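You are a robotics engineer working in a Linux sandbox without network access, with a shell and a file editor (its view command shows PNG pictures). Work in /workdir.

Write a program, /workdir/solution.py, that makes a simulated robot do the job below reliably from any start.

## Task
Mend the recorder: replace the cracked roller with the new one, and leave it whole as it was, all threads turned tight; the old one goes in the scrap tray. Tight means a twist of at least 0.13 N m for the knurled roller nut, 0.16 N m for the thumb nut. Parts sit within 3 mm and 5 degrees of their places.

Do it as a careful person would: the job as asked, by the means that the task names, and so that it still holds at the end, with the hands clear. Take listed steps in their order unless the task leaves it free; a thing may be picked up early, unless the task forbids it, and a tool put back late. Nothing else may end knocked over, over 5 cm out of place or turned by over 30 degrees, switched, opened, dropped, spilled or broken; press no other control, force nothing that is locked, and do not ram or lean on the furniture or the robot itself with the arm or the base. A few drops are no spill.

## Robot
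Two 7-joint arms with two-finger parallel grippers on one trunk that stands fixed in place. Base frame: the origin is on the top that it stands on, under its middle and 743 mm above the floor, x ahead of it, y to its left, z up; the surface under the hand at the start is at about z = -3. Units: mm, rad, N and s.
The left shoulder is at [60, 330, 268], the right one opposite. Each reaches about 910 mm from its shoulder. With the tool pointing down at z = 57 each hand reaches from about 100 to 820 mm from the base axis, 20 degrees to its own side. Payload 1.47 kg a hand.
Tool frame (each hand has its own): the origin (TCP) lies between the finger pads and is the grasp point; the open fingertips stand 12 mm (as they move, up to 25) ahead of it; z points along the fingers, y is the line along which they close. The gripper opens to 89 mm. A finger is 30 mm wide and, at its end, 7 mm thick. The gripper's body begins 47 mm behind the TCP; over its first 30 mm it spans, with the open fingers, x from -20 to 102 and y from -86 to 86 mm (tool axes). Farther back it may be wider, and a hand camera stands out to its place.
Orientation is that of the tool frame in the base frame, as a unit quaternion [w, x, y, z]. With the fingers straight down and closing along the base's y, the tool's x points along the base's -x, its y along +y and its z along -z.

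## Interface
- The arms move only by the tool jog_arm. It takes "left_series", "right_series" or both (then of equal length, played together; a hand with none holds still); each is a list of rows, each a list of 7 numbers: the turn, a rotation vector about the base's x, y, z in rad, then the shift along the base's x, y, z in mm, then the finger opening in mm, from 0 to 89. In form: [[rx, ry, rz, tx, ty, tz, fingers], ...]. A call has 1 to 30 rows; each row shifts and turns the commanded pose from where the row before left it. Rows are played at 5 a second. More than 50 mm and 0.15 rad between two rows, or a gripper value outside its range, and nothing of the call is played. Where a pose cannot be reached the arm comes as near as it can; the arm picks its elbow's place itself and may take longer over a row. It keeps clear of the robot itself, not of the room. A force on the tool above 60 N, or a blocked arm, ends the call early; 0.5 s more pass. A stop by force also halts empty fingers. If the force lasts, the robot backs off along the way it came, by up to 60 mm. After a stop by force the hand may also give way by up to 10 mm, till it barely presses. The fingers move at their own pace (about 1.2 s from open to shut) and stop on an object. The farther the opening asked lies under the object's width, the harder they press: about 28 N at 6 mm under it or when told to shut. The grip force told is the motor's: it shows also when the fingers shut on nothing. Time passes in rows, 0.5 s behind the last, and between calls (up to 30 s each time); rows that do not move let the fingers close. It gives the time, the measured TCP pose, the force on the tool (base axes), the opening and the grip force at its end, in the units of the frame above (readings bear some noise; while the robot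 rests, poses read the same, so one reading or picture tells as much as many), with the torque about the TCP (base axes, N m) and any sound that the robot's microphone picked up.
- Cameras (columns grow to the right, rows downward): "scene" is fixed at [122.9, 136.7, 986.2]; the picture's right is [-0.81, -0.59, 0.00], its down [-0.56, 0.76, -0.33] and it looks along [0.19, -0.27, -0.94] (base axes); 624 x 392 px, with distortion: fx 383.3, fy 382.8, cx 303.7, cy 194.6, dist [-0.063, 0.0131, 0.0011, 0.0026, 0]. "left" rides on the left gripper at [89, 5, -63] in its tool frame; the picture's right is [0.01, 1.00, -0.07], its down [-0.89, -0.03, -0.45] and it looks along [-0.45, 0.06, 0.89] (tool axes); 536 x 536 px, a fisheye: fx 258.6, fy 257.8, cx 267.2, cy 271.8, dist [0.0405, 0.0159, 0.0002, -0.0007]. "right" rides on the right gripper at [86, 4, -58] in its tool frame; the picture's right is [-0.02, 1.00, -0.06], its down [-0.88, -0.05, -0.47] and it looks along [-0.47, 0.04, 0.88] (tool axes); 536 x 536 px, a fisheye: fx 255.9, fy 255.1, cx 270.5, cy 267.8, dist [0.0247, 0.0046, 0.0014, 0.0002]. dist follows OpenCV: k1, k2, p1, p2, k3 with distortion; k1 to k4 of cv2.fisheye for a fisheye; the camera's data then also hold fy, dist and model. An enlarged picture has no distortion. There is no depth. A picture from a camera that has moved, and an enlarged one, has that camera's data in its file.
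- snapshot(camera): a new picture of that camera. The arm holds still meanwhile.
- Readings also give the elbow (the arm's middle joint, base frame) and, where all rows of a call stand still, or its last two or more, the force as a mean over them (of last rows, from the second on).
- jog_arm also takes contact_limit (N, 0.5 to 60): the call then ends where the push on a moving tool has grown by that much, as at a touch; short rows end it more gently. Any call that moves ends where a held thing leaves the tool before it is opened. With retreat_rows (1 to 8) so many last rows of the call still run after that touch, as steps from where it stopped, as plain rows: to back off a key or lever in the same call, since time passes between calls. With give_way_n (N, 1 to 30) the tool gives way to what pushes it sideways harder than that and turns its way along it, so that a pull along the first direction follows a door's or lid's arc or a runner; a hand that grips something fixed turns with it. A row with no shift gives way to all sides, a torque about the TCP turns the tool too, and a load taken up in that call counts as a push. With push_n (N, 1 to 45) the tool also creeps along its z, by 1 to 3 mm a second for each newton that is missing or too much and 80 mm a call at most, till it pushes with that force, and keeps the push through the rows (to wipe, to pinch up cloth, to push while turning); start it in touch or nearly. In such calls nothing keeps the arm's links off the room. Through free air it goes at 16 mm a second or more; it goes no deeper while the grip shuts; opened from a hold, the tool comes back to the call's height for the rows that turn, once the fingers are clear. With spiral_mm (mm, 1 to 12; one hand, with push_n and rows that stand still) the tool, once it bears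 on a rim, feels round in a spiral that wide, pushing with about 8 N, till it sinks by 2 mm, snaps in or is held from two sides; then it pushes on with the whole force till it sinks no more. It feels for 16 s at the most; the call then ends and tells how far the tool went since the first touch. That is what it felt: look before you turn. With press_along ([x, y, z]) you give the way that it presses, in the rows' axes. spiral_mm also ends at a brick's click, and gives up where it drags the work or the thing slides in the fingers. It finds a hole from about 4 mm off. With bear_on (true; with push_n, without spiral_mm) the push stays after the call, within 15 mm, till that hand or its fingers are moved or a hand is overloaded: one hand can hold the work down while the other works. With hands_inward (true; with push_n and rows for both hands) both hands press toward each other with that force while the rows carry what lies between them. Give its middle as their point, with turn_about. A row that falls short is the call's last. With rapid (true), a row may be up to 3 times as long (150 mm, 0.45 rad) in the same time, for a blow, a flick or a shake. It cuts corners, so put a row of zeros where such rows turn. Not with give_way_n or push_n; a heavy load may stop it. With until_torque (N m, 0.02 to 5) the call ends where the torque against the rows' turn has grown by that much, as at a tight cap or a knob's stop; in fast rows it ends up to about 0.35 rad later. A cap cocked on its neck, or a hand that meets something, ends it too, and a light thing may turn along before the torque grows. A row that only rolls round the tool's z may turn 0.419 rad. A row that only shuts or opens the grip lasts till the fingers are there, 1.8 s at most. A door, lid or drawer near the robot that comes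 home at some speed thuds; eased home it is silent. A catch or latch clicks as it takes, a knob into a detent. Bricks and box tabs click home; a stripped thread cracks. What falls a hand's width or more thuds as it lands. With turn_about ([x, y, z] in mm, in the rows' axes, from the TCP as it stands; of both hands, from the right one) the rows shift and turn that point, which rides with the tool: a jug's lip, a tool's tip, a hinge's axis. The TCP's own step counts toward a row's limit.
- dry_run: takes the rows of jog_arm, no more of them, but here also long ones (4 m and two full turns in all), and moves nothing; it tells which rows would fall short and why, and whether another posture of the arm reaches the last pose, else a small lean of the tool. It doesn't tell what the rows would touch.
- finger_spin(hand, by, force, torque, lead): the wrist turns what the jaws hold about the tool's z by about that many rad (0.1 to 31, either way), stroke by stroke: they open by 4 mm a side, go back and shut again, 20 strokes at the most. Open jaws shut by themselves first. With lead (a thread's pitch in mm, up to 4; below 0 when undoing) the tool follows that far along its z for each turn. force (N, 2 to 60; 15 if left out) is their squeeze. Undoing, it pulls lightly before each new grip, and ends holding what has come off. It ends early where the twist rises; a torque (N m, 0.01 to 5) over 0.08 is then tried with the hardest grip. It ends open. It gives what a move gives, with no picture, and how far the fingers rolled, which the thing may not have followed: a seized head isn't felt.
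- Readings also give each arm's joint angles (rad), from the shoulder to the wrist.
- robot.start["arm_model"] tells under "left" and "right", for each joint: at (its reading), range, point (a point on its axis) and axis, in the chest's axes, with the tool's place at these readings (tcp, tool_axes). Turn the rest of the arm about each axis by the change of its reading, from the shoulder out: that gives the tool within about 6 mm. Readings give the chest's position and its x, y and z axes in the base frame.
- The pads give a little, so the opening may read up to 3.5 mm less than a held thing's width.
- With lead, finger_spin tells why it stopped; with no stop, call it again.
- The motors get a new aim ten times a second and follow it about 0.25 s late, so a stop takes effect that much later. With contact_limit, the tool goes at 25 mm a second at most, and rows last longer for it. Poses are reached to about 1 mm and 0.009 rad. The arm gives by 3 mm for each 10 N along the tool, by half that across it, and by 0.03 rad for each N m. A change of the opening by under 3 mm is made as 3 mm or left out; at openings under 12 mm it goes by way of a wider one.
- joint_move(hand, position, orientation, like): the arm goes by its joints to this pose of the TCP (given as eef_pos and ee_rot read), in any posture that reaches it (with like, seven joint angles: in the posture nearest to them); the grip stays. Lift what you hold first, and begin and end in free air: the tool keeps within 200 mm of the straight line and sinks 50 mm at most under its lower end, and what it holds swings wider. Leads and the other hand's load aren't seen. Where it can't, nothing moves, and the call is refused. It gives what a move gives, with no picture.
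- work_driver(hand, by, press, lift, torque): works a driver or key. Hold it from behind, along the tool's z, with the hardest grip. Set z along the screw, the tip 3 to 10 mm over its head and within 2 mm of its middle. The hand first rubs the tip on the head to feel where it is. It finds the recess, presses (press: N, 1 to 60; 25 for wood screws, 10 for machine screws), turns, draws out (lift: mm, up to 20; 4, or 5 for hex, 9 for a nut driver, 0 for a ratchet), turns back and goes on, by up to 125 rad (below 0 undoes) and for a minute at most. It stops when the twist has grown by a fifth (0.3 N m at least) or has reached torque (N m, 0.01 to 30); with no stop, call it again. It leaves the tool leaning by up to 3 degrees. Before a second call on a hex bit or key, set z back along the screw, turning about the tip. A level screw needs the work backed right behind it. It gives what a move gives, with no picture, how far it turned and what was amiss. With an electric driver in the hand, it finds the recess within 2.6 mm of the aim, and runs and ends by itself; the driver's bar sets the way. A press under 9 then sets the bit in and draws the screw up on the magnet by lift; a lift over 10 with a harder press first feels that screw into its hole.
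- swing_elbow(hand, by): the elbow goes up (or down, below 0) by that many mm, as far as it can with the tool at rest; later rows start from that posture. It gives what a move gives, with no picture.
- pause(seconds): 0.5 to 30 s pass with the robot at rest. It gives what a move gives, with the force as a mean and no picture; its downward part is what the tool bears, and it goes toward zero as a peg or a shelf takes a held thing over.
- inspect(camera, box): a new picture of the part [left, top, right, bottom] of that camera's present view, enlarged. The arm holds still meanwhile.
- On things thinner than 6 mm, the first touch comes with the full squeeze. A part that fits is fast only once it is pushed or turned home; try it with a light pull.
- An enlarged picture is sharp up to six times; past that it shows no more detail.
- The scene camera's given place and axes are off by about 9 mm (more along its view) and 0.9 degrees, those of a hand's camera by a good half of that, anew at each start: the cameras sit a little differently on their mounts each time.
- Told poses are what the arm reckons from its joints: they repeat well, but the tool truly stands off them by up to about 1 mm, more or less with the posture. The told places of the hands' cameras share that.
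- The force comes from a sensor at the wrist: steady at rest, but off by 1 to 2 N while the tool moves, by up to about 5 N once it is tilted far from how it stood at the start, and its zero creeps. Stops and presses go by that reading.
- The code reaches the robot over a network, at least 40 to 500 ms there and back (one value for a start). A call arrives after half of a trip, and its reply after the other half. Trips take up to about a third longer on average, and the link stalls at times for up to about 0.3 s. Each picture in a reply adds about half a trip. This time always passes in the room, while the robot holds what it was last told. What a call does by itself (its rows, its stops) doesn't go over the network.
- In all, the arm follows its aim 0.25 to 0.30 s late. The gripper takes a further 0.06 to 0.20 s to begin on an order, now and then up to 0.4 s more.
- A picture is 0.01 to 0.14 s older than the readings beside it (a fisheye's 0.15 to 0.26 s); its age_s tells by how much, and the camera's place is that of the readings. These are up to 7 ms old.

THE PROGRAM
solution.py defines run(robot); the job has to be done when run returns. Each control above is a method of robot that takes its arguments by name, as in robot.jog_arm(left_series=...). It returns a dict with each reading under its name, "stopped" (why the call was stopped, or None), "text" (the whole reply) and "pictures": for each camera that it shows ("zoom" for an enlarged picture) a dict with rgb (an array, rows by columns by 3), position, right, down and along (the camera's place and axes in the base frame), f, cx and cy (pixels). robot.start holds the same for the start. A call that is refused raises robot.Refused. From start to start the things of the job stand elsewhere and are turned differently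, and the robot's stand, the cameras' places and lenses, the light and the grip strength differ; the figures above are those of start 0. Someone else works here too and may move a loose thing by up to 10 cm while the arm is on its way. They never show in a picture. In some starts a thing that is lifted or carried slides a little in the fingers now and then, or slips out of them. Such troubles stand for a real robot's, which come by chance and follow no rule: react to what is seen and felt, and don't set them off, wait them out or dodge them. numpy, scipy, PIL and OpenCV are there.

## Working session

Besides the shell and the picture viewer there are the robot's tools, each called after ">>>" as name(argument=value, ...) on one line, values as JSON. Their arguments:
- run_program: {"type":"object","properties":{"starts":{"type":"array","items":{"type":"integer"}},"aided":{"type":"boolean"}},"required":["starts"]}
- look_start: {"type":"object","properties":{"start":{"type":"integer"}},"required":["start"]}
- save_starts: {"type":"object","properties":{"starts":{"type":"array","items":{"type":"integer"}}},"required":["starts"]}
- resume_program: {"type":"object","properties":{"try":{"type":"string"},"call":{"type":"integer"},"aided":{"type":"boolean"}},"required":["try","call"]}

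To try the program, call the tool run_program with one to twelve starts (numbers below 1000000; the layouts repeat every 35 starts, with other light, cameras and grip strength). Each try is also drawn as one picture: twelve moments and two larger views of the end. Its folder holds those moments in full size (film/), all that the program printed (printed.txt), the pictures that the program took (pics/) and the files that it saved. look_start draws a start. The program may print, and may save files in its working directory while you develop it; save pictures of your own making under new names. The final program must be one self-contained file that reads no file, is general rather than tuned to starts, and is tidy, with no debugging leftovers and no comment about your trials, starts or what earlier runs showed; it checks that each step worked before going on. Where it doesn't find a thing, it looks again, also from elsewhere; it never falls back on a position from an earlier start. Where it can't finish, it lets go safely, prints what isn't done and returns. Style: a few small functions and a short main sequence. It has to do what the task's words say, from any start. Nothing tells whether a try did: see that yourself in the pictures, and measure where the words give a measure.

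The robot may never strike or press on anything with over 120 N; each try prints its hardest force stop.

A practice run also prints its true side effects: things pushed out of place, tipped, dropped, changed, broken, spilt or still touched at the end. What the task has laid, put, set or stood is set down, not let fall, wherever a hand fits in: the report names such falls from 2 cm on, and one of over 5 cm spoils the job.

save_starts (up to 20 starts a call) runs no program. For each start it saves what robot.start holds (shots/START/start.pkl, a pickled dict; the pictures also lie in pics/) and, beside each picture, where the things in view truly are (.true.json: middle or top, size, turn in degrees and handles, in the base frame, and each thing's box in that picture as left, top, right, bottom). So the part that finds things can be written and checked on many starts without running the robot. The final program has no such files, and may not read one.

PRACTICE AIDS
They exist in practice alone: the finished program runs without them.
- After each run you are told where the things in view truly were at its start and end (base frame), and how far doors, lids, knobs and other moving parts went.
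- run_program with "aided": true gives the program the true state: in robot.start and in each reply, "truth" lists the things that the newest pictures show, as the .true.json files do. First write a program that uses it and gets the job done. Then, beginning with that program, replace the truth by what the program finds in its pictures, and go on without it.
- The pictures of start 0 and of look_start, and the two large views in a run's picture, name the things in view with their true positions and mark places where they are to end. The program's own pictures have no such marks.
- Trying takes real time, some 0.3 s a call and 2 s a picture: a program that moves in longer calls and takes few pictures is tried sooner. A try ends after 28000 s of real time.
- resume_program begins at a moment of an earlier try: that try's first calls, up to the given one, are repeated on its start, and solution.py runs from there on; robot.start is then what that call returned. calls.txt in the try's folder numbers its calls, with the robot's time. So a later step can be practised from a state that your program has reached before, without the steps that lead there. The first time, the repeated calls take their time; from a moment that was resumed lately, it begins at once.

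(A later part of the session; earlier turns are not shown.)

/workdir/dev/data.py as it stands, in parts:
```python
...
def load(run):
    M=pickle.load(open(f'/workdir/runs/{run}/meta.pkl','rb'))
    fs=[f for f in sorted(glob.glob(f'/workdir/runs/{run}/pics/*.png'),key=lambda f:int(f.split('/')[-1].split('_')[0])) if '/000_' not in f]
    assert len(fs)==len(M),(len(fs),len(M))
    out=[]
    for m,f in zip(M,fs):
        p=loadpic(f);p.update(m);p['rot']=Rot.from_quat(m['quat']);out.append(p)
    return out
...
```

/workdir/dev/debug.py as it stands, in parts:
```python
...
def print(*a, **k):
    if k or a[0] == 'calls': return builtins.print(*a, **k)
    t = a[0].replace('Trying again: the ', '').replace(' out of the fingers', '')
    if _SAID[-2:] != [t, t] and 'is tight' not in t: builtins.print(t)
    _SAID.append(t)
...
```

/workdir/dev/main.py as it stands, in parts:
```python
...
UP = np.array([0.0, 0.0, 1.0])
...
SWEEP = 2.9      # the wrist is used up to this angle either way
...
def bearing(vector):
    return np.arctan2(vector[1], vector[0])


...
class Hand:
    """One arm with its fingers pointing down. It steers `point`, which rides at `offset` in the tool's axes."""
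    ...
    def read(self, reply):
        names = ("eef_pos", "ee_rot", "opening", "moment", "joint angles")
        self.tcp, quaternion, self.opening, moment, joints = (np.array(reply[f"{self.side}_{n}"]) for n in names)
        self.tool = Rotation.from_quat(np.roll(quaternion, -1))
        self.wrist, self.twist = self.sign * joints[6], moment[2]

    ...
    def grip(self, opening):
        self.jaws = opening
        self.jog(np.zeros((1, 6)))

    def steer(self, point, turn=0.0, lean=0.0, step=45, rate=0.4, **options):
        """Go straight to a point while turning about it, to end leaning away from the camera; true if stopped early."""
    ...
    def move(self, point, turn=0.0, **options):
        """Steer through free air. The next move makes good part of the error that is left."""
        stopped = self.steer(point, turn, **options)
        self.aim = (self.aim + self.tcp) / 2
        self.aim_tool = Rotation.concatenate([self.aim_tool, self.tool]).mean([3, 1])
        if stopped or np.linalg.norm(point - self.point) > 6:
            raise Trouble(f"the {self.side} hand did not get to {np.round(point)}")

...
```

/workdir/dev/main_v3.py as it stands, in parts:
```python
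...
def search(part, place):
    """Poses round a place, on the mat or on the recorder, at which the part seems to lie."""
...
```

```bash
cd /workdir && ls runs/033_start232 && cat runs/033_start232/printed.txt && wc runs/033_start232/calls.txt && cut -c1-220 runs/033_start232/calls.txt | sed -n 470,765p
```

```text
calls.txt
film
film.png
pics
printed.txt
solution.py
The roller nut is tight at 0.28 N m.
Trying again: the left thumb nut slipped out of the fingers.
Trying again: the left thumb nut had to be turned over.
Trying again: the left thumb nut had to be turned over.
The left thumb nut is tight at 0.24 N m.
The right thumb nut is tight at 0.28 N m.
The recorder is mended.
  760  3040 15307 runs/033_start232/calls.txt
470 976.2 s jog_arm
471 977.8 s jog_arm
472 979.0 s jog_arm
473 980.2 s jog_arm
474 981.5 s jog_arm
475 982.8 s jog_arm
476 983.3 s inspect
477 984.1 s inspect
478 985.9 s jog_arm
479 987.2 s jog_arm
480 988.4 s jog_arm
481 989.8 s jog_arm
482 991.0 s jog_arm
483 992.2 s jog_arm
484 992.7 s inspect
485 993.6 s inspect
486 998.4 s jog_arm
487 1001.6 s jog_arm
488 1014.4 s jog_arm
489 1016.2 s jog_arm
490 1017.7 s jog_arm
491 1019.0 s jog_arm
492 1019.7 s inspect
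493 1021.5 s jog_arm
494 1023.0 s jog_arm
495 1024.6 s jog_arm
496 1025.1 s inspect
497 1027.0 s jog_arm
498 1027.5 s inspect
499 1029.3 s jog_arm
500 1029.9 s inspect
501 1033.3 s jog_arm
502 1039.6 s jog_arm
503 1040.1 s inspect
504 1041.7 s jog_arm
505 1043.2 s jog_arm
506 1044.4 s jog_arm
507 1046.8 s jog_arm
508 1049.1 s jog_arm
509 1050.3 s jog_arm
510 1052.0 s jog_arm
511 1053.5 s jog_arm
512 1055.4 s jog_arm
513 1057.6 s jog_arm
514 1059.5 s jog_arm
515 1061.2 s jog_arm
516 1062.7 s jog_arm
517 1063.1 s inspect
518 1064.9 s jog_arm
519 1065.5 s inspect
520 1067.3 s jog_arm
521 1067.9 s inspect
522 1069.9 s jog_arm
523 1076.2 s jog_arm
524 1076.8 s inspect
525 1077.6 s inspect
526 1078.5 s inspect
527 1082.6 s jog_arm
528 1083.1 s inspect
529 1084.0 s inspect
530 1084.9 s inspect
531 1092.8 s jog_arm
532 1098.5 s jog_arm
533 1099.0 s inspect
534 1100.7 s jog_arm
535 1101.9 s jog_arm
536 1103.3 s jog_arm
537 1104.6 s jog_arm
538 1105.9 s jog_arm
539 1107.2 s jog_arm
540 1108.5 s jog_arm
541 1110.7 s jog_arm
542 1112.6 s jog_arm
543 1114.0 s jog_arm
544 1115.8 s jog_arm
545 1117.3 s jog_arm
546 1119.3 s jog_arm
547 1124.8 s jog_arm
548 1129.5 s jog_arm
549 1133.6 s jog_arm
550 1137.8 s jog_arm
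551 1140.7 s jog_arm
552 1142.4 s jog_arm
553 1145.7 s jog_arm
554 1150.1 s jog_arm
555 1155.6 s jog_arm
556 1157.0 s jog_arm
557 1157.5 s inspect
558 1159.4 s jog_arm
559 1159.8 s inspect
560 1161.8 s jog_arm
561 1162.3 s inspect
562 1164.9 s jog_arm
563 1171.9 s jog_arm
564 1172.5 s inspect
565 1173.3 s inspect
566 1174.1 s inspect
567 1177.8 s jog_arm
568 1178.3 s inspect
569 1179.1 s inspect
570 1180.0 s inspect
571 1183.8 s jog_arm
572 1188.8 s jog_arm
573 1189.3 s inspect
574 1191.2 s jog_arm
575 1192.7 s jog_arm
576 1193.9 s jog_arm
577 1196.7 s jog_arm
578 1198.8 s jog_arm
579 1200.0 s jog_arm
580 1201.7 s jog_arm
581 1203.2 s jog_arm
582 1204.6 s jog_arm
583 1205.9 s jog_arm
584 1208.5 s jog_arm
585 1213.3 s jog_arm
586 1216.2 s jog_arm
587 1217.9 s jog_arm
588 1221.2 s jog_arm
589 1224.4 s jog_arm
590 1229.9 s jog_arm
591 1231.4 s jog_arm
592 1231.9 s inspect
593 1233.7 s jog_arm
594 1234.2 s inspect
595 1236.1 s jog_arm
596 1236.7 s inspect
597 1238.4 s jog_arm
598 1244.9 s jog_arm
599 1245.3 s inspect
600 1246.3 s inspect
601 1247.0 s inspect
602 1250.6 s jog_arm
603 1251.1 s inspect
604 1251.9 s inspect
605 1252.8 s inspect
606 1258.5 s jog_arm
607 1263.8 s jog_arm
608 1264.5 s inspect
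609 1266.7 s jog_arm
610 1268.5 s jog_arm
611 1273.9 s jog_arm
612 1275.3 s jog_arm
613 1276.5 s jog_arm
614 1277.8 s jog_arm
615 1280.1 s jog_arm
616 1282.3 s jog_arm
617 1283.5 s jog_arm
618 1285.4 s jog_arm
619 1286.8 s jog_arm
620 1288.7 s jog_arm
621 1292.3 s jog_arm
622 1293.5 s jog_arm
623 1295.0 s jog_arm
624 1295.5 s inspect
625 1296.5 s inspect
626 1298.3 s jog_arm
627 1299.5 s jog_arm
628 1300.8 s jog_arm
629 1301.3 s inspect
630 1302.2 s inspect
631 1305.0 s jog_arm
632 1306.2 s jog_arm
633 1310.2 s jog_arm
634 1312.2 s jog_arm
635 1314.0 s jog_arm
636 1317.9 s jog_arm
637 1319.8 s jog_arm
638 1324.9 s jog_arm
639 1327.0 s jog_arm
640 1330.9 s jog_arm
641 1332.5 s jog_arm
642 1336.8 s jog_arm
643 1338.9 s jog_arm
644 1342.8 s jog_arm
645 1344.6 s jog_arm
646 1349.2 s jog_arm
647 1350.6 s jog_arm
648 1354.4 s jog_arm
649 1356.3 s jog_arm
650 1365.5 s jog_arm
651 1367.0 s jog_arm
652 1370.9 s jog_arm
653 1372.8 s jog_arm
654 1380.6 s jog_arm
655 1382.4 s jog_arm
656 1386.3 s jog_arm
657 1388.2 s jog_arm
658 1392.5 s jog_arm
659 1394.0 s jog_arm
660 1396.6 s jog_arm
661 1398.5 s jog_arm
662 1399.8 s jog_arm
663 1401.0 s jog_arm
664 1402.3 s jog_arm
665 1403.6 s jog_arm
666 1404.8 s jog_arm
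667 1406.3 s jog_arm
668 1407.5 s jog_arm
669 1408.9 s jog_arm
670 1409.5 s inspect
671 1411.1 s jog_arm
672 1413.9 s jog_arm
673 1415.3 s jog_arm
674 1415.8 s inspect
675 1417.6 s jog_arm
676 1418.2 s inspect
677 1420.0 s jog_arm
678 1420.5 s inspect
679 1424.4 s jog_arm
680 1430.6 s jog_arm
681 1431.1 s inspect
682 1432.8 s jog_arm
683 1434.2 s jog_arm
684 1435.5 s jog_arm
685 1437.8 s jog_arm
686 1439.7 s jog_arm
687 1441.1 s jog_arm
688 1442.9 s jog_arm
689 1444.3 s jog_arm
690 1446.4 s jog_arm
691 1450.2 s jog_arm
692 1451.5 s jog_arm
693 1452.9 s jog_arm
694 1453.4 s inspect
695 1454.2 s inspect
696 1455.8 s jog_arm
697 1457.2 s jog_arm
698 1458.4 s jog_arm
699 1459.7 s jog_arm
700 1461.1 s jog_arm
701 1461.7 s inspect
702 1462.8 s inspect
703 1465.6 s jog_arm
704 1466.9 s jog_arm
705 1471.0 s jog_arm
706 1473.0 s jog_arm
707 1474.4 s jog_arm
708 1478.5 s jog_arm
709 1480.3 s jog_arm
710 1485.9 s jog_arm
711 1487.6 s jog_arm
712 1491.7 s jog_arm
713 1493.4 s jog_arm
714 1499.5 s jog_arm
715 1501.1 s jog_arm
716 1505.1 s jog_arm
717 1507.0 s jog_arm
718 1515.4 s jog_arm
719 1517.7 s jog_arm
720 1521.9 s jog_arm
721 1523.8 s jog_arm
722 1531.5 s jog_arm
723 1533.9 s jog_arm
724 1538.0 s jog_arm
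725 1539.9 s jog_arm
726 1548.0 s jog_arm
727 1550.5 s jog_arm
728 1554.5 s jog_arm
729 1556.2 s jog_arm
730 1558.3 s jog_arm
731 1560.5 s jog_arm
732 1562.5 s jog_arm
733 1564.4 s jog_arm
734 1565.6 s jog_arm
735 1566.8 s jog_arm
736 1568.1 s jog_arm
737 1569.3 s jog_arm
738 1570.5 s jog_arm
739 1571.7 s jog_arm
740 1572.9 s jog_arm
741 1574.3 s jog_arm
742 1575.6 s jog_arm
743 1576.8 s jog_arm
744 1578.1 s jog_arm
745 1579.4 s jog_arm
746 1580.7 s jog_arm
747 1582.0 s jog_arm
748 1583.2 s jog_arm
749 1584.5 s jog_arm
750 1585.7 s jog_arm
751 1586.9 s jog_arm
752 1588.7 s jog_arm
753 1589.9 s jog_arm
754 1591.3 s jog_arm
755 1591.8 s inspect
756 1593.8 s jog_arm
757 1595.7 s jog_arm
758 1601.2 s jog_arm
759 1602.7 s jog_arm
760 1604.0 s jog_arm
```

View /workdir/runs/033_start232/film.png

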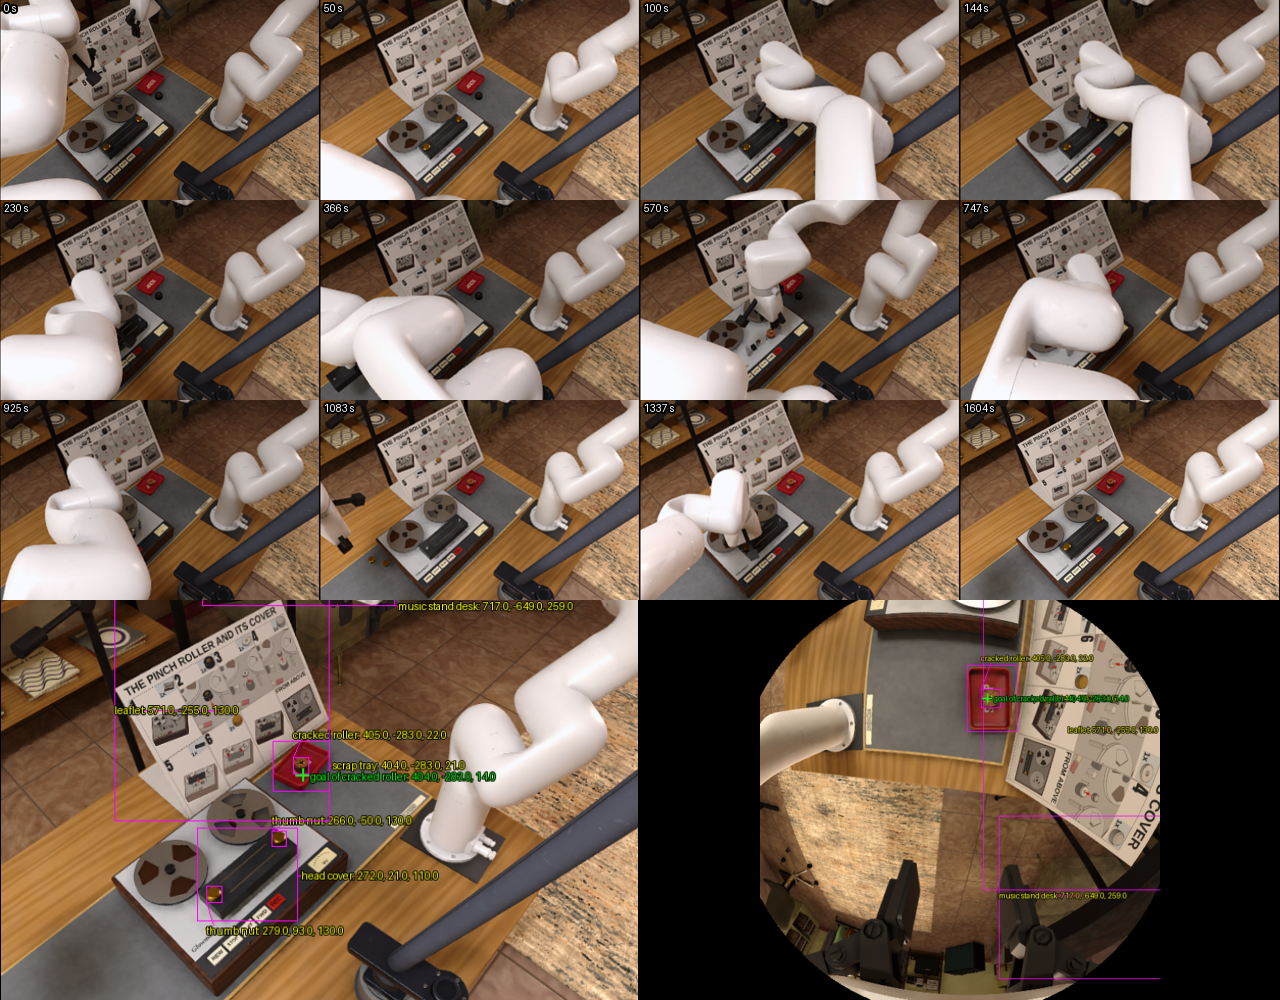

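```bash
cd /workdir && cat > dev/probe.py <<'EOF'
def run(robot):
    s = robot.start
    print([l for l in s["text"].splitlines() if not l.startswith(("right", "chest"))])
    r = robot.snapshot(camera="left")
    for t in r.get("truth", []):
        if "thumb" in str(t):
            print(t)
EOF
cp dev/probe.py solution.py; cat dev/debug.py | head -120
```

```text
# ======== practice harness ========
import pickle, sys, traceback, time
np.set_printoptions(precision=2, suppress=True, linewidth=250)
_LOG = open('log.txt', 'w'); _S = dict(n=0, pic=0, truth=[], t=0); _META = []
_STRAY = False
_DROP, _COVER, _LOOSEN, _SEED = 0, 0, False, 6
def _log(*a): print(*a, file=_LOG, flush=True)
def _where():
    f = sys._getframe(2); out = []
    while f:
        n = f.f_code.co_name
        if n in ('mend', 'run'): break
        if not n.startswith(('_', '<')) and n not in ('jog', 'persist'): out.append(n)
        f = f.f_back
    return '>'.join(out[::-1])
class _Robot:
    def __init__(s, r): s._r = r; s.start = r.start; s.Refused = r.Refused; s.seen = set(); s._truth(r.start); _S['rng'] = np.random.default_rng(int(r.start['pictures']['scene']['rgb'].sum()) + _SEED)
    def _truth(s, r):
        _S['truth'] = r.get('truth') or _S['truth']
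        for t in r.get('truth') or []:
            if 'foot_top_z' in t and 'yaw' in t and any(w in t['name'] for w in ('roller', 'nut', 'cover', 'washer', 'tray', 'recorder')):
                line = f"      TRUE {t['name']} {t['centre']} yaw {t['yaw']} tilt {t['tilt']} {t['foot_top_z']}"
                if line not in s.seen: s.seen.add(line); _log(line)
    def __getattr__(s, name):
        def _call(**k):
            hand = sys._getframe(1).f_locals.get('self'); dropped = False
            if name == 'jog_arm' and _S.get('drop') and hand.load and 'travel' in _where():
                key = f'{hand.side}_series'; rows = np.array(k[key])
                if np.linalg.norm(rows[:, 3:5].sum(0)) > 90:
                    _S['drop'] = False; dropped = True; rows = rows[:_S['rng'].integers(2, len(rows) + 1)]; rows[-2:, 6] = hand.opening + 8
                    r = s._r.jog_arm(**{key: rows.tolist()}); _log('DROP', hand.load.name, r[f'{hand.side}_eef_pos']); s._r.pause(seconds=2)
                    s._truth(s._r.snapshot(camera=hand.side)); _S['n'] += 3; k = {key: [[0] * 7]}
            r = getattr(s._r, name)(**k)
            if dropped: r['stopped'] = 'dropped'
            _S['n'] += 1; _S['t'] = r.get('t', _S['t'])
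            if name == 'inspect': _log(_S['n'], _where(), k['box'], r['pictures']['zoom']['rgb'].shape[:2]); s._truth(r); return r
            d = 'left' if 'left_series' in k or k.get('hand') == 'left' else 'right'; g = lambda n: r[f'{d}_{n}']
            z = Rotation.from_quat(np.roll(g('ee_rot'), -1)).apply([0, 0, 1])
            extra = [l[:110] for l in r['text'].split('\n') if l and not l.startswith(('t:', 'left_', 'right_', 'chest', 'right joints', 'left joints'))]
            _log(_S['n'], r['t'], d[0], _where(), g('eef_pos'), 'tl', (z[:2] * 1000).round().astype(int), 'j7', g('joint angles')[6], 'op', g('opening'), 'F', g('wrist_force'), 'Mz', g('moment')[2], *extra)
            return r
        return _call
_refine = Plan.refine
def _ref(self, outline, pose, freedom):
    out, score = _refine(self, outline, pose, freedom); _S['pic'] += 1
    _log('   fit', _S['pic'], out[:3], 'd', out[:3] - self.centre, 'ang', np.degrees(out[3:]).round(1), 'score %.2f' % score)
    im = np.clip(255 * (self.rgb / 255) ** .7, 0, 255).astype(np.uint8).copy()
    for c in self.trace(outline, out)[0]: cv2.circle(im, (int(np.clip(c[1], -1e4, 1e4) * 16), int(np.clip(c[0], -1e4, 1e4) * 16)), 20, (0, 255, 0), -1, cv2.LINE_AA, 4)
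    cv2.putText(im, f"{_S['pic']} {score:.2f}", (4, 26), 0, .9, (0, 255, 255), 2); cv2.imwrite(f"fit_{_S['pic']:03d}.jpg", im[..., ::-1])
    _META.append(dict(call=_S['n'], pic=_S['pic'], where=_where(), part=_S.get('part'), eye=self.eye, axes=self._axes, centre=self.centre, half=self.step * PLAN / 2, pose=out, score=score, freedom=freedom, k=_S.get('k'), truth=_S['truth']))
    return out, score
Plan.refine = _ref
_init = Plan.__init__
def _ini(self, picture, eye, axes, centre, half): _init(self, picture, eye, axes, centre, half); self._axes = axes
Plan.__init__ = _ini
_persist = persist
def persist(robot, step, part, *a):
    _S['part'] = getattr(part, 'name', ''); _log('=====', step.__name__, _S['part'], 'call', _S['n'], 't', _S['t'], 'seat', getattr(part, 'seat', ''))
    _S['drop'] = _S['rng'].random() < (_COVER if 'cover' in _S['part'] else _DROP); _S['loosen'] = _LOOSEN
    if _STRAY and step is take_off and _S['part'] == 'right thumb nut':
        rng = _S['rng']; lo, hi = [((78, 190), (104, 290)), ((104, 240), (116, 270)), ((143, 236), (183, 272)), ((143, 276), (183, 310))][rng.integers(4)]
        xy = rng.uniform(lo, hi); rest = part.rest.copy(); part.rest[:2] = part.hand.recorder.at(*xy, 0)[:2]; builtins.print('stray', xy.round())
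        _persist(robot, step, part); part.rest, part.pose = rest, rest.copy(); return
    return _persist(robot, step, part, *a)
_tighten = tighten
def tighten(nut):
    most = _tighten(nut)
    if _S['loosen']:
        _S['loosen'] = False; idle = regrip(nut, 0); seq = []
        for i in range(20): stroke(nut, 0.04); seq.append(round(float(idle - nut.hand.twist), 2))
        _log('LOOSEN', nut.name, most, seq); return 0
    return most
_calibrate = calibrate
def calibrate(hand, *a):
    _calibrate(hand, *a); _S['k'] = hand.recorder.scale
    _log('CAL', hand.side, hand.camera_shift, np.degrees(hand.camera_turn), hand.recorder.pose, 'k %.4f' % hand.recorder.scale)
_tinit = Trouble.__init__
def _ti(self, m): _tinit(self, m); _log('TROUBLE', m)
Trouble.__init__ = _ti
import builtins
_SAID = []
def print(*a, **k):
    if k or a[0] == 'calls': return builtins.print(*a, **k)
    t = a[0].replace('Trying again: the ', '').replace(' out of the fingers', '')
    if _SAID[-2:] != [t, t] and 'is tight' not in t: builtins.print(t)
    _SAID.append(t)
_run = run
def run(robot):
    t0 = time.time()
    try: _run(_Robot(robot))
    except BaseException: _log(traceback.format_exc()); raise
    finally: pickle.dump(_META, open('meta.pkl', 'wb')); print('calls', _S['n'], 't', _S['t'], 'real %.0f' % (time.time() - t0))
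```

>>> resume_program(try="033_start232", call=670, aided=true)

```text
start 232: the simulator could not run this start; take another
```

>>> resume_program(try="033_start232", call=669)

```text
start 232: the program ran to its end; ended at 1410 s after 1 calls; force stops 0; side effects: none; picture: runs/035_start232/film.png
truly, at the start (base frame, mm): new roller middle [333.0, -247.0, 18.0], turned 141.0 degrees; head cover middle [273.0, 22.0, 110.0], turned -95.0 degrees; thumb nut middle [279.0, 94.0, 130.0], turned -95.0 degrees; thumb nut middle [267.0, -49.0, 130.0], turned -95.0 degrees; scrap tray top [404.0, -283.0, 14.0], turned 95.0 degrees; recorder middle [325.0, 18.0, 71.0], turned -95.0 degrees; leaflet middle [571.0, -255.0, 130.0], turned -95.0 degrees; scrap tray middle [404.0, -283.0, 21.0], turned 95.0 degrees; recorder work board middle [329.0, 18.0, 3.0], turned -95.0 degrees
truly, at the end (base frame, mm): head cover middle [272.0, 22.0, 110.0], turned -95.0 degrees; thumb nut middle [279.0, 93.0, 130.0], turned 116.0 degrees; thumb nut middle [454.0, 217.0, 16.0], turned 148.0 degrees; cracked roller middle [405.0, -283.0, 22.0], turned -5.0 degrees; scrap tray top [404.0, -283.0, 14.0], turned 95.0 degrees; recorder middle [324.0, 17.0, 71.0], turned -95.0 degrees; recorder work board middle [329.0, 17.0, 3.0], turned -95.0 degrees; scrap tray middle [404.0, -283.0, 21.0], turned 95.0 degrees; leaflet middle [571.0, -255.0, 130.0], turned -95.0 degrees; music stand desk middle [717.0, -649.0, 259.0], turned to 0.0 degrees (shut 0.0, open 55.0)
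truly, parts that move: music stand desk turns from 0 (shut) to 55 (open) degrees: 0 at the start, 0 to 0 on the way, 0 at the end; snare drum second tension screw turns from 0 (shut) to 360 (open) degrees: -0 at the start, -0 to -0 on the way, -0 at the end; snare drum third tension screw turns from 0 (shut) to 360 (open) degrees: -0 at the start, -0 to -0 on the way, -0 at the end; snare drum fourth tension screw turns from 0 (shut) to 360 (open) degrees: -0 at the start, -0 to -0 on the way, -0 at the end
['t: 1408.9', 'left_eef_pos: [278.9, 93.1, 183.5]', 'left_ee_rot: [-0.001, 0.737, 0.676, 0.0]', 'left_wrist_force: [0.2, 0.2, -0.3]', 'left_moment: [-0.02, 0.0, 0.01]', 'left_opening: 31.6', 'left_grip_force: 0.0', 'left_joint angles: [0.504, -0.476, 0.304, 2.608, 0.164, 1.0, 2.169]', 'left_elbow: [-26.1, 360.0, 550.9]', "left joints allow a turn about the tool's z of: [6.283, -1.571]"]
```

```bash
cd /workdir && ls runs | tail -30
```

```text
031_start207
031_start208
031_start209
031_start221
032_start1000
032_start1001
032_start1002
032_start1003
032_start1004
032_start1005
032_start1006
032_start1007
032_start1008
032_start1009
032_start1010
032_start1011
033_start230
033_start231
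033_start232
033_start233
033_start234
033_start235
033_start236
033_start237
033_start238
033_start239
033_start240
033_start241
034_start232
035_start232
```

>>> resume_program(try="033_start232", call=730, aided=true)

```text
start 232: the program ran to its end; ended at 1560 s after 1 calls; force stops 0; side effects: reeler thumb1 is still touched; picture: runs/036_start232/film.png
truly, at the start (base frame, mm): new roller middle [333.0, -247.0, 18.0], turned 141.0 degrees; head cover middle [273.0, 22.0, 110.0], turned -95.0 degrees; thumb nut middle [279.0, 94.0, 130.0], turned -95.0 degrees; thumb nut middle [267.0, -49.0, 130.0], turned -95.0 degrees; scrap tray top [404.0, -283.0, 14.0], turned 95.0 degrees; recorder middle [325.0, 18.0, 71.0], turned -95.0 degrees; leaflet middle [571.0, -255.0, 130.0], turned -95.0 degrees; scrap tray middle [404.0, -283.0, 21.0], turned 95.0 degrees; recorder work board middle [329.0, 18.0, 3.0], turned -95.0 degrees
truly, at the end (base frame, mm): head cover middle [272.0, 22.0, 110.0], turned -95.0 degrees; thumb nut middle [279.0, 93.0, 130.0], turned 116.0 degrees; thumb nut middle [266.0, -50.0, 130.0], turned -99.0 degrees; cracked roller middle [405.0, -283.0, 22.0], turned -5.0 degrees; scrap tray top [404.0, -283.0, 14.0], turned 95.0 degrees; recorder middle [324.0, 17.0, 71.0], turned -95.0 degrees; recorder work board middle [329.0, 17.0, 3.0], turned -95.0 degrees; scrap tray middle [404.0, -283.0, 21.0], turned 95.0 degrees; leaflet middle [571.0, -255.0, 130.0], turned -95.0 degrees; music stand desk middle [717.0, -649.0, 259.0], turned to 0.0 degrees (shut 0.0, open 55.0)
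truly, parts that move: music stand desk turns from 0 (shut) to 55 (open) degrees: 0 at the start, 0 to 0 on the way, 0 at the end
['t: 1558.6', 'left_eef_pos: [266.5, -49.8, 150.7]', 'left_ee_rot: [0.001, 0.953, 0.303, -0.001]', 'left_wrist_force: [0.1, 0.5, 0.0]', 'left_moment: [0.04, -0.1, -0.23]', 'left_opening: 22.8', 'left_grip_force: 27.6', 'left_joint angles: [0.513, -0.026, 0.557, 2.304, 0.023, 0.859, 1.67]', 'left_elbow: [77.9, 288.0, 561.9]', "left joints allow a turn about the tool's z of: [4.712, -1.396]", 'stopped in row 8 (left hand): the torque grew by the amount asked; the commanded pose is now the measured one']
{'name': 'thumb nut', 'centre': [279.0, 93.0, 130.0], 'size': [23.0, 23.0, 13.0], 'yaw': 116.0, 'tilt': 0, 'foot_top_z': [124.0, 137.0]}
{'name': 'thumb nut', 'centre': [266.0, -50.0, 130.0], 'size': [23.0, 23.0, 13.0], 'yaw': -99.0, 'tilt': 0, 'foot_top_z': [124.0, 137.0]}
```

```bash
cd /workdir && ls -la runs/034_start232 runs/032_start1000 | head -30
```

```text
runs/032_start1000:
total 108
drwxr-xr-x   4 agent agent  4096 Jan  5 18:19 .
drwxr-xr-x 178 agent agent  4096 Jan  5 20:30 ..
drwxr-xr-x   2 agent agent 36864 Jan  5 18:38 .link
drwxr-xr-x   2 agent agent 12288 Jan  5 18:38 pics
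-rw-r--r--   1 agent agent    99 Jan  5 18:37 printed.txt
-rw-r--r--   1 agent agent 43312 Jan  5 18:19 solution.py

runs/034_start232:
total 16
drwxr-xr-x   3 agent agent 4096 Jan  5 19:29 .
drwxr-xr-x 178 agent agent 4096 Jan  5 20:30 ..
drwxr-xr-x   2 agent agent 4096 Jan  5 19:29 .link
-rw-r--r--   1 agent agent    0 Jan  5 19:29 printed.txt
-rw-r--r--   1 agent agent  245 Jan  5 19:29 solution.py
```

```bash
cd /workdir && cat runs/032_start1000/printed.txt; cat > dev/probe2.py <<'EOF'


def run(robot):
    hand = Hand.__new__(Hand)
    hand.robot, hand.side, hand.sign = robot, "left", 1
    hand.offset, hand.jaws, hand.load = np.zeros(3), 0, None
    hand.read(robot.start); hand.aim, hand.aim_tool = hand.tcp, hand.tool
    p = hand.tcp.copy()
    def say(what):
        r = robot.snapshot(camera="left")
        yaws = [(t["yaw"], t["centre"][2]) for t in r["truth"] if "thumb" in t["name"]]
        print(what, "hand %.1f" % np.degrees(bearing(hand.tool.apply([-1, 0, 0]))), "Mz", hand.twist, "op", hand.opening, yaws)
    say("start")
    hand.grip(32); say("open")
    hand.move(p, SWEEP - hand.wrist); say("swing")
    hand.grip(0); say("grip")
    for i in range(18):
        hand.steer(p, -0.05); say(i)
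    hand.grip(32); say("open")
    hand.move(p + UP * 40); say("up")
EOF
cat dev/main.py dev/probe2.py > solution.py
```

```text
Trying again: the right hand did not get to [294. 104. 126.].
The roller nut is tight at 0.19 N m.
```

>>> resume_program(try="033_start232", call=730, aided=true)

```text
start 232: the program ran to its end; ended at 1607 s after 47 calls; force stops 0; side effects: none; picture: runs/037_start232/film.png
truly, at the start (base frame, mm): new roller middle [333.0, -247.0, 18.0], turned 141.0 degrees; head cover middle [273.0, 22.0, 110.0], turned -95.0 degrees; thumb nut middle [279.0, 94.0, 130.0], turned -95.0 degrees; thumb nut middle [267.0, -49.0, 130.0], turned -95.0 degrees; scrap tray top [404.0, -283.0, 14.0], turned 95.0 degrees; recorder middle [325.0, 18.0, 71.0], turned -95.0 degrees; leaflet middle [571.0, -255.0, 130.0], turned -95.0 degrees; scrap tray middle [404.0, -283.0, 21.0], turned 95.0 degrees; recorder work board middle [329.0, 18.0, 3.0], turned -95.0 degrees
truly, at the end (base frame, mm): head cover middle [272.0, 22.0, 110.0], turned -95.0 degrees; thumb nut middle [279.0, 93.0, 130.0], turned 116.0 degrees; thumb nut middle [266.0, -50.0, 130.0], turned -104.0 degrees; cracked roller middle [405.0, -283.0, 22.0], turned -5.0 degrees; scrap tray top [404.0, -283.0, 14.0], turned 95.0 degrees; recorder middle [324.0, 17.0, 71.0], turned -95.0 degrees; recorder work board middle [329.0, 17.0, 3.0], turned -95.0 degrees; scrap tray middle [404.0, -283.0, 21.0], turned 95.0 degrees; leaflet middle [571.0, -255.0, 130.0], turned -95.0 degrees; music stand desk middle [717.0, -649.0, 259.0], turned to 0.0 degrees (shut 0.0, open 55.0)
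truly, parts that move: music stand desk turns from 0 (shut) to 55 (open) degrees: 0 at the start, 0 to 0 on the way, 0 at the end
start hand -144.7 Mz -0.23 op 22.8 [(116.0, 130.0), (-99.0, 130.0)]
open hand -144.5 Mz 0.02 op 31.6 [(116.0, 130.0), (-99.0, 130.0)]
swing hand -74.1 Mz 0.01 op 31.6 [(116.0, 130.0), (-99.0, 130.0)]
grip hand -74.1 Mz -0.08 op 22.8 [(116.0, 130.0), (-99.0, 130.0)]
0 hand -76.6 Mz 0.28 op 22.8 [(116.0, 130.0), (-99.0, 130.0)]
1 hand -79.3 Mz 0.21 op 22.8 [(116.0, 130.0), (-99.0, 130.0)]
2 hand -82.1 Mz 0.22 op 22.4 [(116.0, 130.0), (-99.0, 130.0)]
3 hand -84.8 Mz 0.32 op 22.4 [(116.0, 130.0), (-99.0, 130.0)]
4 hand -87.6 Mz 0.35 op 22.4 [(116.0, 130.0), (-101.0, 130.0)]
5 hand -90.2 Mz 0.38 op 22.4 [(116.0, 130.0), (-102.0, 130.0)]
6 hand -93.5 Mz 0.41 op 22.4 [(116.0, 130.0), (-103.0, 130.0)]
7 hand -96.2 Mz 0.4 op 22.8 [(116.0, 130.0), (-103.0, 130.0)]
8 hand -99.0 Mz 0.4 op 22.8 [(116.0, 130.0), (-104.0, 130.0)]
9 hand -101.9 Mz 0.37 op 22.8 [(116.0, 130.0), (-104.0, 130.0)]
10 hand -104.7 Mz 0.33 op 22.8 [(116.0, 130.0), (-104.0, 130.0)]
11 hand -108.0 Mz 0.31 op 22.8 [(116.0, 130.0), (-104.0, 130.0)]
12 hand -110.9 Mz 0.21 op 22.8 [(116.0, 130.0), (-104.0, 130.0)]
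13 hand -113.6 Mz 0.22 op 22.4 [(116.0, 130.0), (-104.0, 130.0)]
14 hand -116.7 Mz 0.26 op 22.4 [(116.0, 130.0), (-104.0, 130.0)]
15 hand -119.2 Mz 0.34 op 22.4 [(116.0, 130.0), (-104.0, 130.0)]
16 hand -121.8 Mz 0.43 op 22.4 [(116.0, 130.0), (-104.0, 130.0)]
17 hand -124.6 Mz 0.42 op 22.8 [(116.0, 130.0), (-104.0, 130.0)]
open hand -125.6 Mz 0.01 op 31.6 [(116.0, 130.0), (-104.0, 130.0)]
up hand -125.6 Mz 0.01 op 31.6 [(116.0, 130.0), (-104.0, 130.0)]
```

```bash
cd /workdir && cp dev/probe.py solution.py; for d in runs/032_*; do echo "$d: $(tr '\n' '|' < $d/printed.txt)"; done; cat > dev/tight.py <<'EOF'
import glob, re, sys
for f in sorted(sum((glob.glob(f'runs/{p}*/log.txt') for p in sys.argv[1:]), [])):
    part = None; seq = []; stop = None
    for l in open(f):
        if l.startswith('====='):
            if seq: print(f[5:-8], part, 'stop', stop, 'n', len(seq), ' '.join(seq))
            part = ' '.join(l.split()[2:4]); seq = []
        m = re.search(r'Mz (\S+)', l)
        if m and 'screw_down>stroke' in l: stop = m.group(1)
        if m and 'tighten>stroke' in l: seq.append(m.group(1).replace('0.', '.'))
    if seq: print(f[5:-8], part, 'stop', stop, 'n', len(seq), ' '.join(seq))
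EOF
python3 dev/tight.py 030 031 | cut -c1-190
```

```text
runs/032_start1000: Trying again: the right hand did not get to [294. 104. 126.].|The roller nut is tight at 0.19 N m.|
runs/032_start1001: The roller nut is tight at 0.22 N m.|
runs/032_start1002: Trying again: the right thumb nut slipped out of the fingers.|The roller nut is tight at 0.19 N m.|The left thumb nut is tight at 0.27 N m.|
runs/032_start1003: The roller nut is tight at 0.25 N m.|The left thumb nut is tight at 0.26 N m.|
runs/032_start1004: Trying again: the left thumb nut slipped out of the fingers.|Trying again: the washer slipped out of the fingers.|The roller nut is tight at 0.24 N m.|
runs/032_start1005: The roller nut is tight at 0.26 N m.|
runs/032_start1006: The roller nut is tight at 0.20 N m.|
runs/032_start1007: The roller nut is tight at 0.23 N m.|
runs/032_start1008: The roller nut is tight at 0.22 N m.|
runs/032_start1009: The roller nut is tight at 0.22 N m.|
runs/032_start1010: Trying again: the right thumb nut slipped out of the fingers.|The roller nut is tight at 0.17 N m.|
runs/032_start1011: The roller nut is tight at 0.19 N m.|
030_start152 roller nut stop -0.03 n 13 .06 .08 .1 .11 .11 .1 .19 .16 .14 .1 .14 .18 .2
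030_start152 left thumb stop -0.12 n 5 .15 .09 .15 .21 .27
030_start152 right thumb stop -0.12 n 1 .23
030_start153 roller nut stop -0.07 n 5 .09 .12 .13 .12 .22
030_start153 left thumb stop -0.08 n 6 .13 .22 .25 .19 .24 .29
030_start153 right thumb stop -0.05 n 4 .17 .19 .22 .3
030_start154 roller nut stop 0.0 n 32 .01 .03 .02 .02 .02 .03 .01 .03 .02 .02 .02 .01 .02 .02 .02 .01 .03 .02 .02 .03 .02 .02 .03 .02 .07 .1 .13 .14 .15 .17 .16 .27
030_start154 left thumb stop -0.08 n 5 .15 .21 .23 .17 .25
030_start154 right thumb stop -0.08 n 4 .1 .18 .21 .27
030_start155 roller nut stop -0.11 n 5 .07 .04 .1 .1 .2
030_start155 left thumb stop -0.05 n 8 .07 .12 .11 .14 .19 .17 .22 .31
030_start155 right thumb stop -0.03 n 10 .01 .05 .12 .17 .11 .09 .16 .19 .2 .27
030_start156 roller nut stop -0.09 n 29 .0 .0 .0 .0 .0 .01 .0 .0 .01 .0 .0 .0 .0 .0 -.01 .0 .01 .0 -.01 .01 -.01 .01 .0 .0 .05 .07 .11 .13 .23
030_start156 left thumb stop -0.03 n 29 -.03 .01 .0 .01 -.02 .0 -.01 -.01 .0 -.01 -.01 .0 .0 .0 .0 -.01 .0 .01 -.01 .0 -.01 .0 .01 -.01 .07 .12 .19 .2 .3
030_start156 right thumb stop -0.06 n 29 -.01 .0 -.01 -.01 -.01 -.01 .0 .0 .0 .0 -.01 .0 .0 .0 .0 -.02 .0 .0 -.01 .0 -.01 -.01 .0 -.01 -.01 .12 .16 .19 .28
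030_start157 roller nut stop -0.09 n 33 .02 .03 .03 .03 .03 .02 .02 .02 .03 .02 .02 .03 .03 .02 .03 .02 .04 .02 .03 .03 .02 .03 .03 .03 .13 .08 .09 .13 .13 .17 .19 .19 .21
030_start157 left thumb stop -0.07 n 7 .15 .13 .12 .09 .17 .22 .27
030_start157 right thumb stop 0.04 n 43 .02 .02 .02 .01 .04 .02 .04 .02 .03 .04 .03 .03 .03 .03 .02 .03 .03 .02 .0 .03 .02 .04 .02 .03 .02 .03 .04 .04 .03 .04 .03 -.01 .06 .1 .14 .18 .16 .14
030_start158 roller nut stop -0.1 n 4 .15 .17 .18 .2
030_start158 left thumb stop 0.03 n 4 .13 .18 .23 .34
030_start158 right thumb stop -0.05 n 4 -.04 .18 .15 .28
030_start159 roller nut stop -0.07 n 7 .16 .14 .17 .18 .18 .21 .23
030_start159 left thumb stop -0.2 n 1 .31
030_start159 right thumb stop -0.08 n 3 .24 .24 .32
030_start160 roller nut stop -0.1 n 9 .15 .12 .1 .08 .12 .17 .16 .18 .21
030_start160 left thumb stop -0.06 n 10 .22 .2 .16 .13 .16 .12 .08 .17 .22 .27
030_start160 right thumb stop -0.01 n 24 .06 .2 .17 .17 .16 .09 .1 .2 .2 .25 .26 .22 .21 .23 .18 .18 .15 .12 .07 .18 .26 .27 .26 .25
030_start161 roller nut stop -0.07 n 7 .09 .08 .09 .13 .13 .11 .23
030_start161 left thumb stop 0.04 n 3 .1 .17 .24
030_start161 right thumb stop -0.07 n 4 .13 .15 .17 .25
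030_start162 roller nut stop -0.08 n 12 .07 .09 .1 .11 .1 .09 .11 .12 .12 .14 .13 .19
030_start162 left thumb stop -0.03 n 10 .12 .17 .18 .16 .15 .11 .14 .12 .19 .25
030_start162 right thumb stop -0.13 n 2 .09 .22
030_start163 roller nut stop -0.06 n 5 .1 .09 .12 .11 .2
030_start163 left thumb stop -0.05 n 4 .1 .09 .22 .25
030_start163 right thumb stop -0.12 n 4 .07 .13 .23 .29
031_start199 roller nut stop -0.09 n 29 -.01 -.01 -.02 .0 .0 -.01 -.01 .0 .0 -.01 -.01 .0 .0 .0 -.01 .0 .0 -.01 .0 -.01 .01 -.01 -.01 .0 .07 .09 .08 .08 .2
031_start199 left thumb stop -0.17 n 49 .0 -.01 -.01 .01 .0 .0 .0 -.01 .0 -.01 .0 .01 .0 .01 .0 .0 -.01 .0 .0 .01 .0 .0 .0 -.01 .01 .0 .01 .0 .01 .01 -.01 .01 .01 .0 .01 -.01 .0 .0 .01 .0 .0
031_start199 right thumb stop -0.06 n 30 .0 .01 .02 .0 .01 -.01 .01 .01 .0 .01 .01 .01 .01 .01 -.01 -.01 .01 .0 .0 .0 -.01 .02 -.01 .01 .1 .12 .19 .15 .16 .25
031_start200 roller nut stop -0.11 n 8 .1 .13 .13 .14 .14 .12 .18 .21
031_start200 left thumb stop -0.17 n 10 .07 .23 .2 .19 .13 .14 .12 .1 .19 .26
031_start200 right thumb stop -0.03 n 4 .06 .13 .2 .27
031_start201 roller nut stop -0.07 n 7 .12 .12 .15 .17 .18 .18 .26
031_start201 left thumb stop -0.07 n 7 .18 .2 .25 .24 .21 .18 .28
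031_start201 right thumb stop -0.18 n 5 .23 .15 .18 .21 .29
031_start202 roller nut stop -0.11 n 6 .1 .11 .12 .12 .11 .17
031_start202 left thumb stop -0.05 n 8 .09 .12 .13 .19 .14 .18 .19 .26
031_start202 right thumb stop -0.21 n 6 .23 .19 .2 .17 .23 .28
031_start203 roller nut stop -0.09 n 8 .05 .07 .08 .08 .13 .11 .13 .19
031_start203 left thumb stop -0.13 n 12 .09 .16 .19 .19 .18 .16 .15 .14 .12 .12 .19 .23
031_start203 right thumb stop -0.05 n 11 .02 .12 .14 .19 .18 .15 .1 .1 .08 .18 .22
031_start204 roller nut stop -0.06 n 36 .02 .01 .01 .01 .01 .0 .01 .02 .01 .02 .01 .01 .01 .02 .01 .01 .01 .01 .02 .02 .02 .01 .01 .01 .1 .12 .13 .12 .16 .16 .14 .1 .16 .17 .17 .19
031_start204 left thumb stop -0.13 n 33 -.01 .01 .0 .0 .0 -.01 .01 .02 .0 .01 .0 .01 .02 .01 .02 .02 .0 .02 .02 .02 .01 .02 .02 .01 .08 .21 .16 .17 .15 .08 .15 .18 .24
031_start204 right thumb stop -0.01 n 33 .01 .01 .02 .02 .01 .01 .01 -.02 -.02 -.02 -.01 -.01 .02 .01 .02 .02 .02 .02 -.02 .02 .0 -.02 .02 .0 .09 .2 .18 .17 .17 .1 .18 .22 .26
031_start205 roller nut stop -0.06 n 54 .01 .02 .03 .02 .03 .03 .02 .02 .03 .02 .03 .02 .02 .03 .02 .03 .02 .02 .03 .02 .03 .03 .02 .03 .02 .03 .02 .02 .02 .03 .02 .02 .02 .02 .03 .02 .03 .0
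031_start205 left thumb stop -0.1 n 33 .01 .02 .03 .02 .02 .02 .01 .03 .03 .01 .01 .03 .03 .02 .02 .01 .03 .03 .01 .02 .03 .01 .02 .02 .16 .19 .21 .2 .19 .12 .17 .22 .3
031_start205 right thumb stop -0.1 n 5 .13 .12 .18 .23 .27
031_start206 roller nut stop -0.09 n 7 .11 .11 .11 .12 .14 .17 .2
031_start206 left thumb stop -0.06 n 5 .09 .18 .17 .2 .28
031_start206 right thumb stop -0.12 n 30 .02 .0 .01 .01 .02 .02 .03 .02 .01 .03 .02 .01 .02 .01 .01 .01 .02 .02 .02 .02 .02 .02 .02 .02 .15 .1 .2 .19 .24 .28
031_start207 roller nut stop -0.05 n 9 .1 .1 .12 .14 .12 .17 .15 .16 .2
031_start207 left thumb stop 0.05 n 53 .04 .05 .05 .03 .05 .03 .05 .03 .04 .04 .04 .04 .05 .05 .04 .04 .03 .04 .04 .04 .05 .05 .03 .05 .15 .05 .03 .03 .06 .03 .05 .02 .03 .04 .05 .04 .05 .05
031_start207 right thumb stop -0.07 n 3 .15 .23 .3
031_start208 roller nut stop -0.02 n 7 .05 .08 .09 .11 .12 .15 .21
031_start208 left thumb stop -0.08 n 11 .09 .2 .22 .2 .17 .13 .12 .08 .11 .22 .28
031_start208 right thumb stop -0.15 n 3 .15 .23 .3
031_start209 roller nut stop -0.05 n 11 .11 .13 .14 .16 .14 .16 .17 .17 .16 .17 .23
031_start209 left thumb stop -0.06 n 9 .17 .24 .26 .22 .21 .16 .15 .14 .28
031_start209 right thumb stop -0.08 n 8 .12 .22 .2 .12 .13 .21 .24 .31
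031_start221 roller nut stop -0.08 n 6 .09 .12 .12 .12 .12 .34
031_start221 left thumb stop -0.06 n 3 .15 .22 .28
031_start221 right thumb stop -0.03 n 3 .12 .17 .23
```

>>> resume_program(try="033_start232", call=750, aided=true)

```text
start 232: the program ran to its end; ended at 1587 s after 1 calls; force stops 0; side effects: reeler cover is still touched; reeler thumb1 is still touched; picture: runs/038_start232/film.png
truly, at the start (base frame, mm): new roller middle [333.0, -247.0, 18.0], turned 141.0 degrees; head cover middle [273.0, 22.0, 110.0], turned -95.0 degrees; thumb nut middle [279.0, 94.0, 130.0], turned -95.0 degrees; thumb nut middle [267.0, -49.0, 130.0], turned -95.0 degrees; scrap tray top [404.0, -283.0, 14.0], turned 95.0 degrees; recorder middle [325.0, 18.0, 71.0], turned -95.0 degrees; leaflet middle [571.0, -255.0, 130.0], turned -95.0 degrees; scrap tray middle [404.0, -283.0, 21.0], turned 95.0 degrees; recorder work board middle [329.0, 18.0, 3.0], turned -95.0 degrees
truly, at the end (base frame, mm): head cover middle [272.0, 22.0, 110.0], turned -95.0 degrees; thumb nut middle [279.0, 93.0, 130.0], turned 116.0 degrees; thumb nut middle [267.0, -50.0, 130.0], turned -145.0 degrees; cracked roller middle [405.0, -283.0, 22.0], turned -5.0 degrees; scrap tray top [404.0, -283.0, 14.0], turned 95.0 degrees; recorder middle [324.0, 17.0, 71.0], turned -95.0 degrees; recorder work board middle [329.0, 17.0, 3.0], turned -95.0 degrees; scrap tray middle [404.0, -283.0, 21.0], turned 95.0 degrees; leaflet middle [571.0, -255.0, 130.0], turned -95.0 degrees; music stand desk middle [717.0, -649.0, 259.0], turned to 0.0 degrees (shut 0.0, open 55.0)
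truly, parts that move: music stand desk turns from 0 (shut) to 55 (open) degrees: 0 at the start, 0 to 0 on the way, 0 at the end
['t: 1585.7', 'left_eef_pos: [265.8, -50.1, 148.2]', 'left_ee_rot: [0.001, 0.985, 0.17, -0.001]', 'left_wrist_force: [-2.2, 0.4, 6.3]', 'left_moment: [0.17, -0.09, 0.29]', 'left_opening: 22.4', 'left_grip_force: 27.7', 'left_joint angles: [0.517, -0.023, 0.557, 2.307, 0.017, 0.852, 1.403]', 'left_elbow: [78.9, 287.0, 561.9]', "left joints allow a turn about the tool's z of: [4.363, -1.571]"]
{'name': 'thumb nut', 'centre': [279.0, 93.0, 130.0], 'size': [23.0, 23.0, 13.0], 'yaw': 116.0, 'tilt': 0, 'foot_top_z': [124.0, 137.0]}
{'name': 'thumb nut', 'centre': [267.0, -50.0, 130.0], 'size': [23.0, 23.0, 13.0], 'yaw': -145.0, 'tilt': 0, 'foot_top_z': [124.0, 136.0]}
```

```bash
cd /workdir && python3 - <<'EOF'
s = open('dev/probe2.py').read()
a = s.index('    say("start")')
s = s[:a] + '''    say("start")
    hand.grip(32); say("open")
    robot.pause(seconds=2); say("wait")
    hand.move(p + UP * 40); say("up")
    robot.pause(seconds=10); say("wait")
'''
open('dev/probe3.py', 'w').write(s)
EOF
cat dev/main.py dev/probe3.py > solution.py; ls runs/033_start232/pics | tail -12; python3 - <<'EOF'
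import json,glob
for f in sorted(glob.glob('/workdir/runs/033_start232/pics/*.json'))[-6:]:
    print(f, json.load(open(f)))
EOF
```

```text
744_zoom.json
744_zoom.png
757_zoom.json
757_zoom.png
758_zoom.json
758_zoom.png
764_zoom.json
764_zoom.png
765_zoom.json
765_zoom.png
820_zoom.json
820_zoom.png
/workdir/runs/033_start232/pics/744_zoom.json {'position': [458.9, 303.6, 128.4], 'right': [0.9977, -0.0676, 0.001], 'down': [-0.0552, -0.8073, 0.5876], 'along': [-0.0389, -0.5862, -0.8092], 'f': 1276.6, 'cx': 290.5, 'cy': 195.4, 'age_s': 0.187}
/workdir/runs/033_start232/pics/757_zoom.json {'position': [238.4, 34.2, 232.2], 'right': [0.9502, 0.3117, -0.004], 'down': [0.2542, -0.7673, 0.5888], 'along': [0.1806, -0.5606, -0.8083], 'f': 802.3, 'cx': 265.1, 'cy': 79.4, 'age_s': 0.179}
/workdir/runs/033_start232/pics/758_zoom.json {'position': [238.5, 34.2, 232.3], 'right': [0.9503, 0.3113, -0.0039], 'down': [0.2538, -0.7673, 0.5889], 'along': [0.1804, -0.5607, -0.8082], 'f': 802.3, 'cx': 265.1, 'cy': 79.4, 'age_s': 0.188}
/workdir/runs/033_start232/pics/764_zoom.json {'position': [237.7, 33.7, 225.7], 'right': [0.9503, 0.3113, 0.0043], 'down': [0.2497, -0.7705, 0.5866], 'along': [0.1858, -0.5563, -0.8099], 'f': 815.7, 'cx': 264.9, 'cy': 88.0, 'age_s': 0.188}
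/workdir/runs/033_start232/pics/765_zoom.json {'position': [237.7, 33.7, 225.7], 'right': [0.9503, 0.3113, 0.0042], 'down': [0.2498, -0.7704, 0.5866], 'along': [0.1858, -0.5563, -0.8099], 'f': 815.7, 'cx': 264.9, 'cy': 88.0, 'age_s': 0.173}
/workdir/runs/033_start232/pics/820_zoom.json {'position': [270.9, 38.8, 241.0], 'right': [0.9981, -0.062, -0.0034], 'down': [-0.0481, -0.8078, 0.5875], 'along': [-0.0392, -0.5861, -0.8093], 'f': 1263.7, 'cx': 288.2, 'cy': 182.1, 'age_s': 0.203}
```

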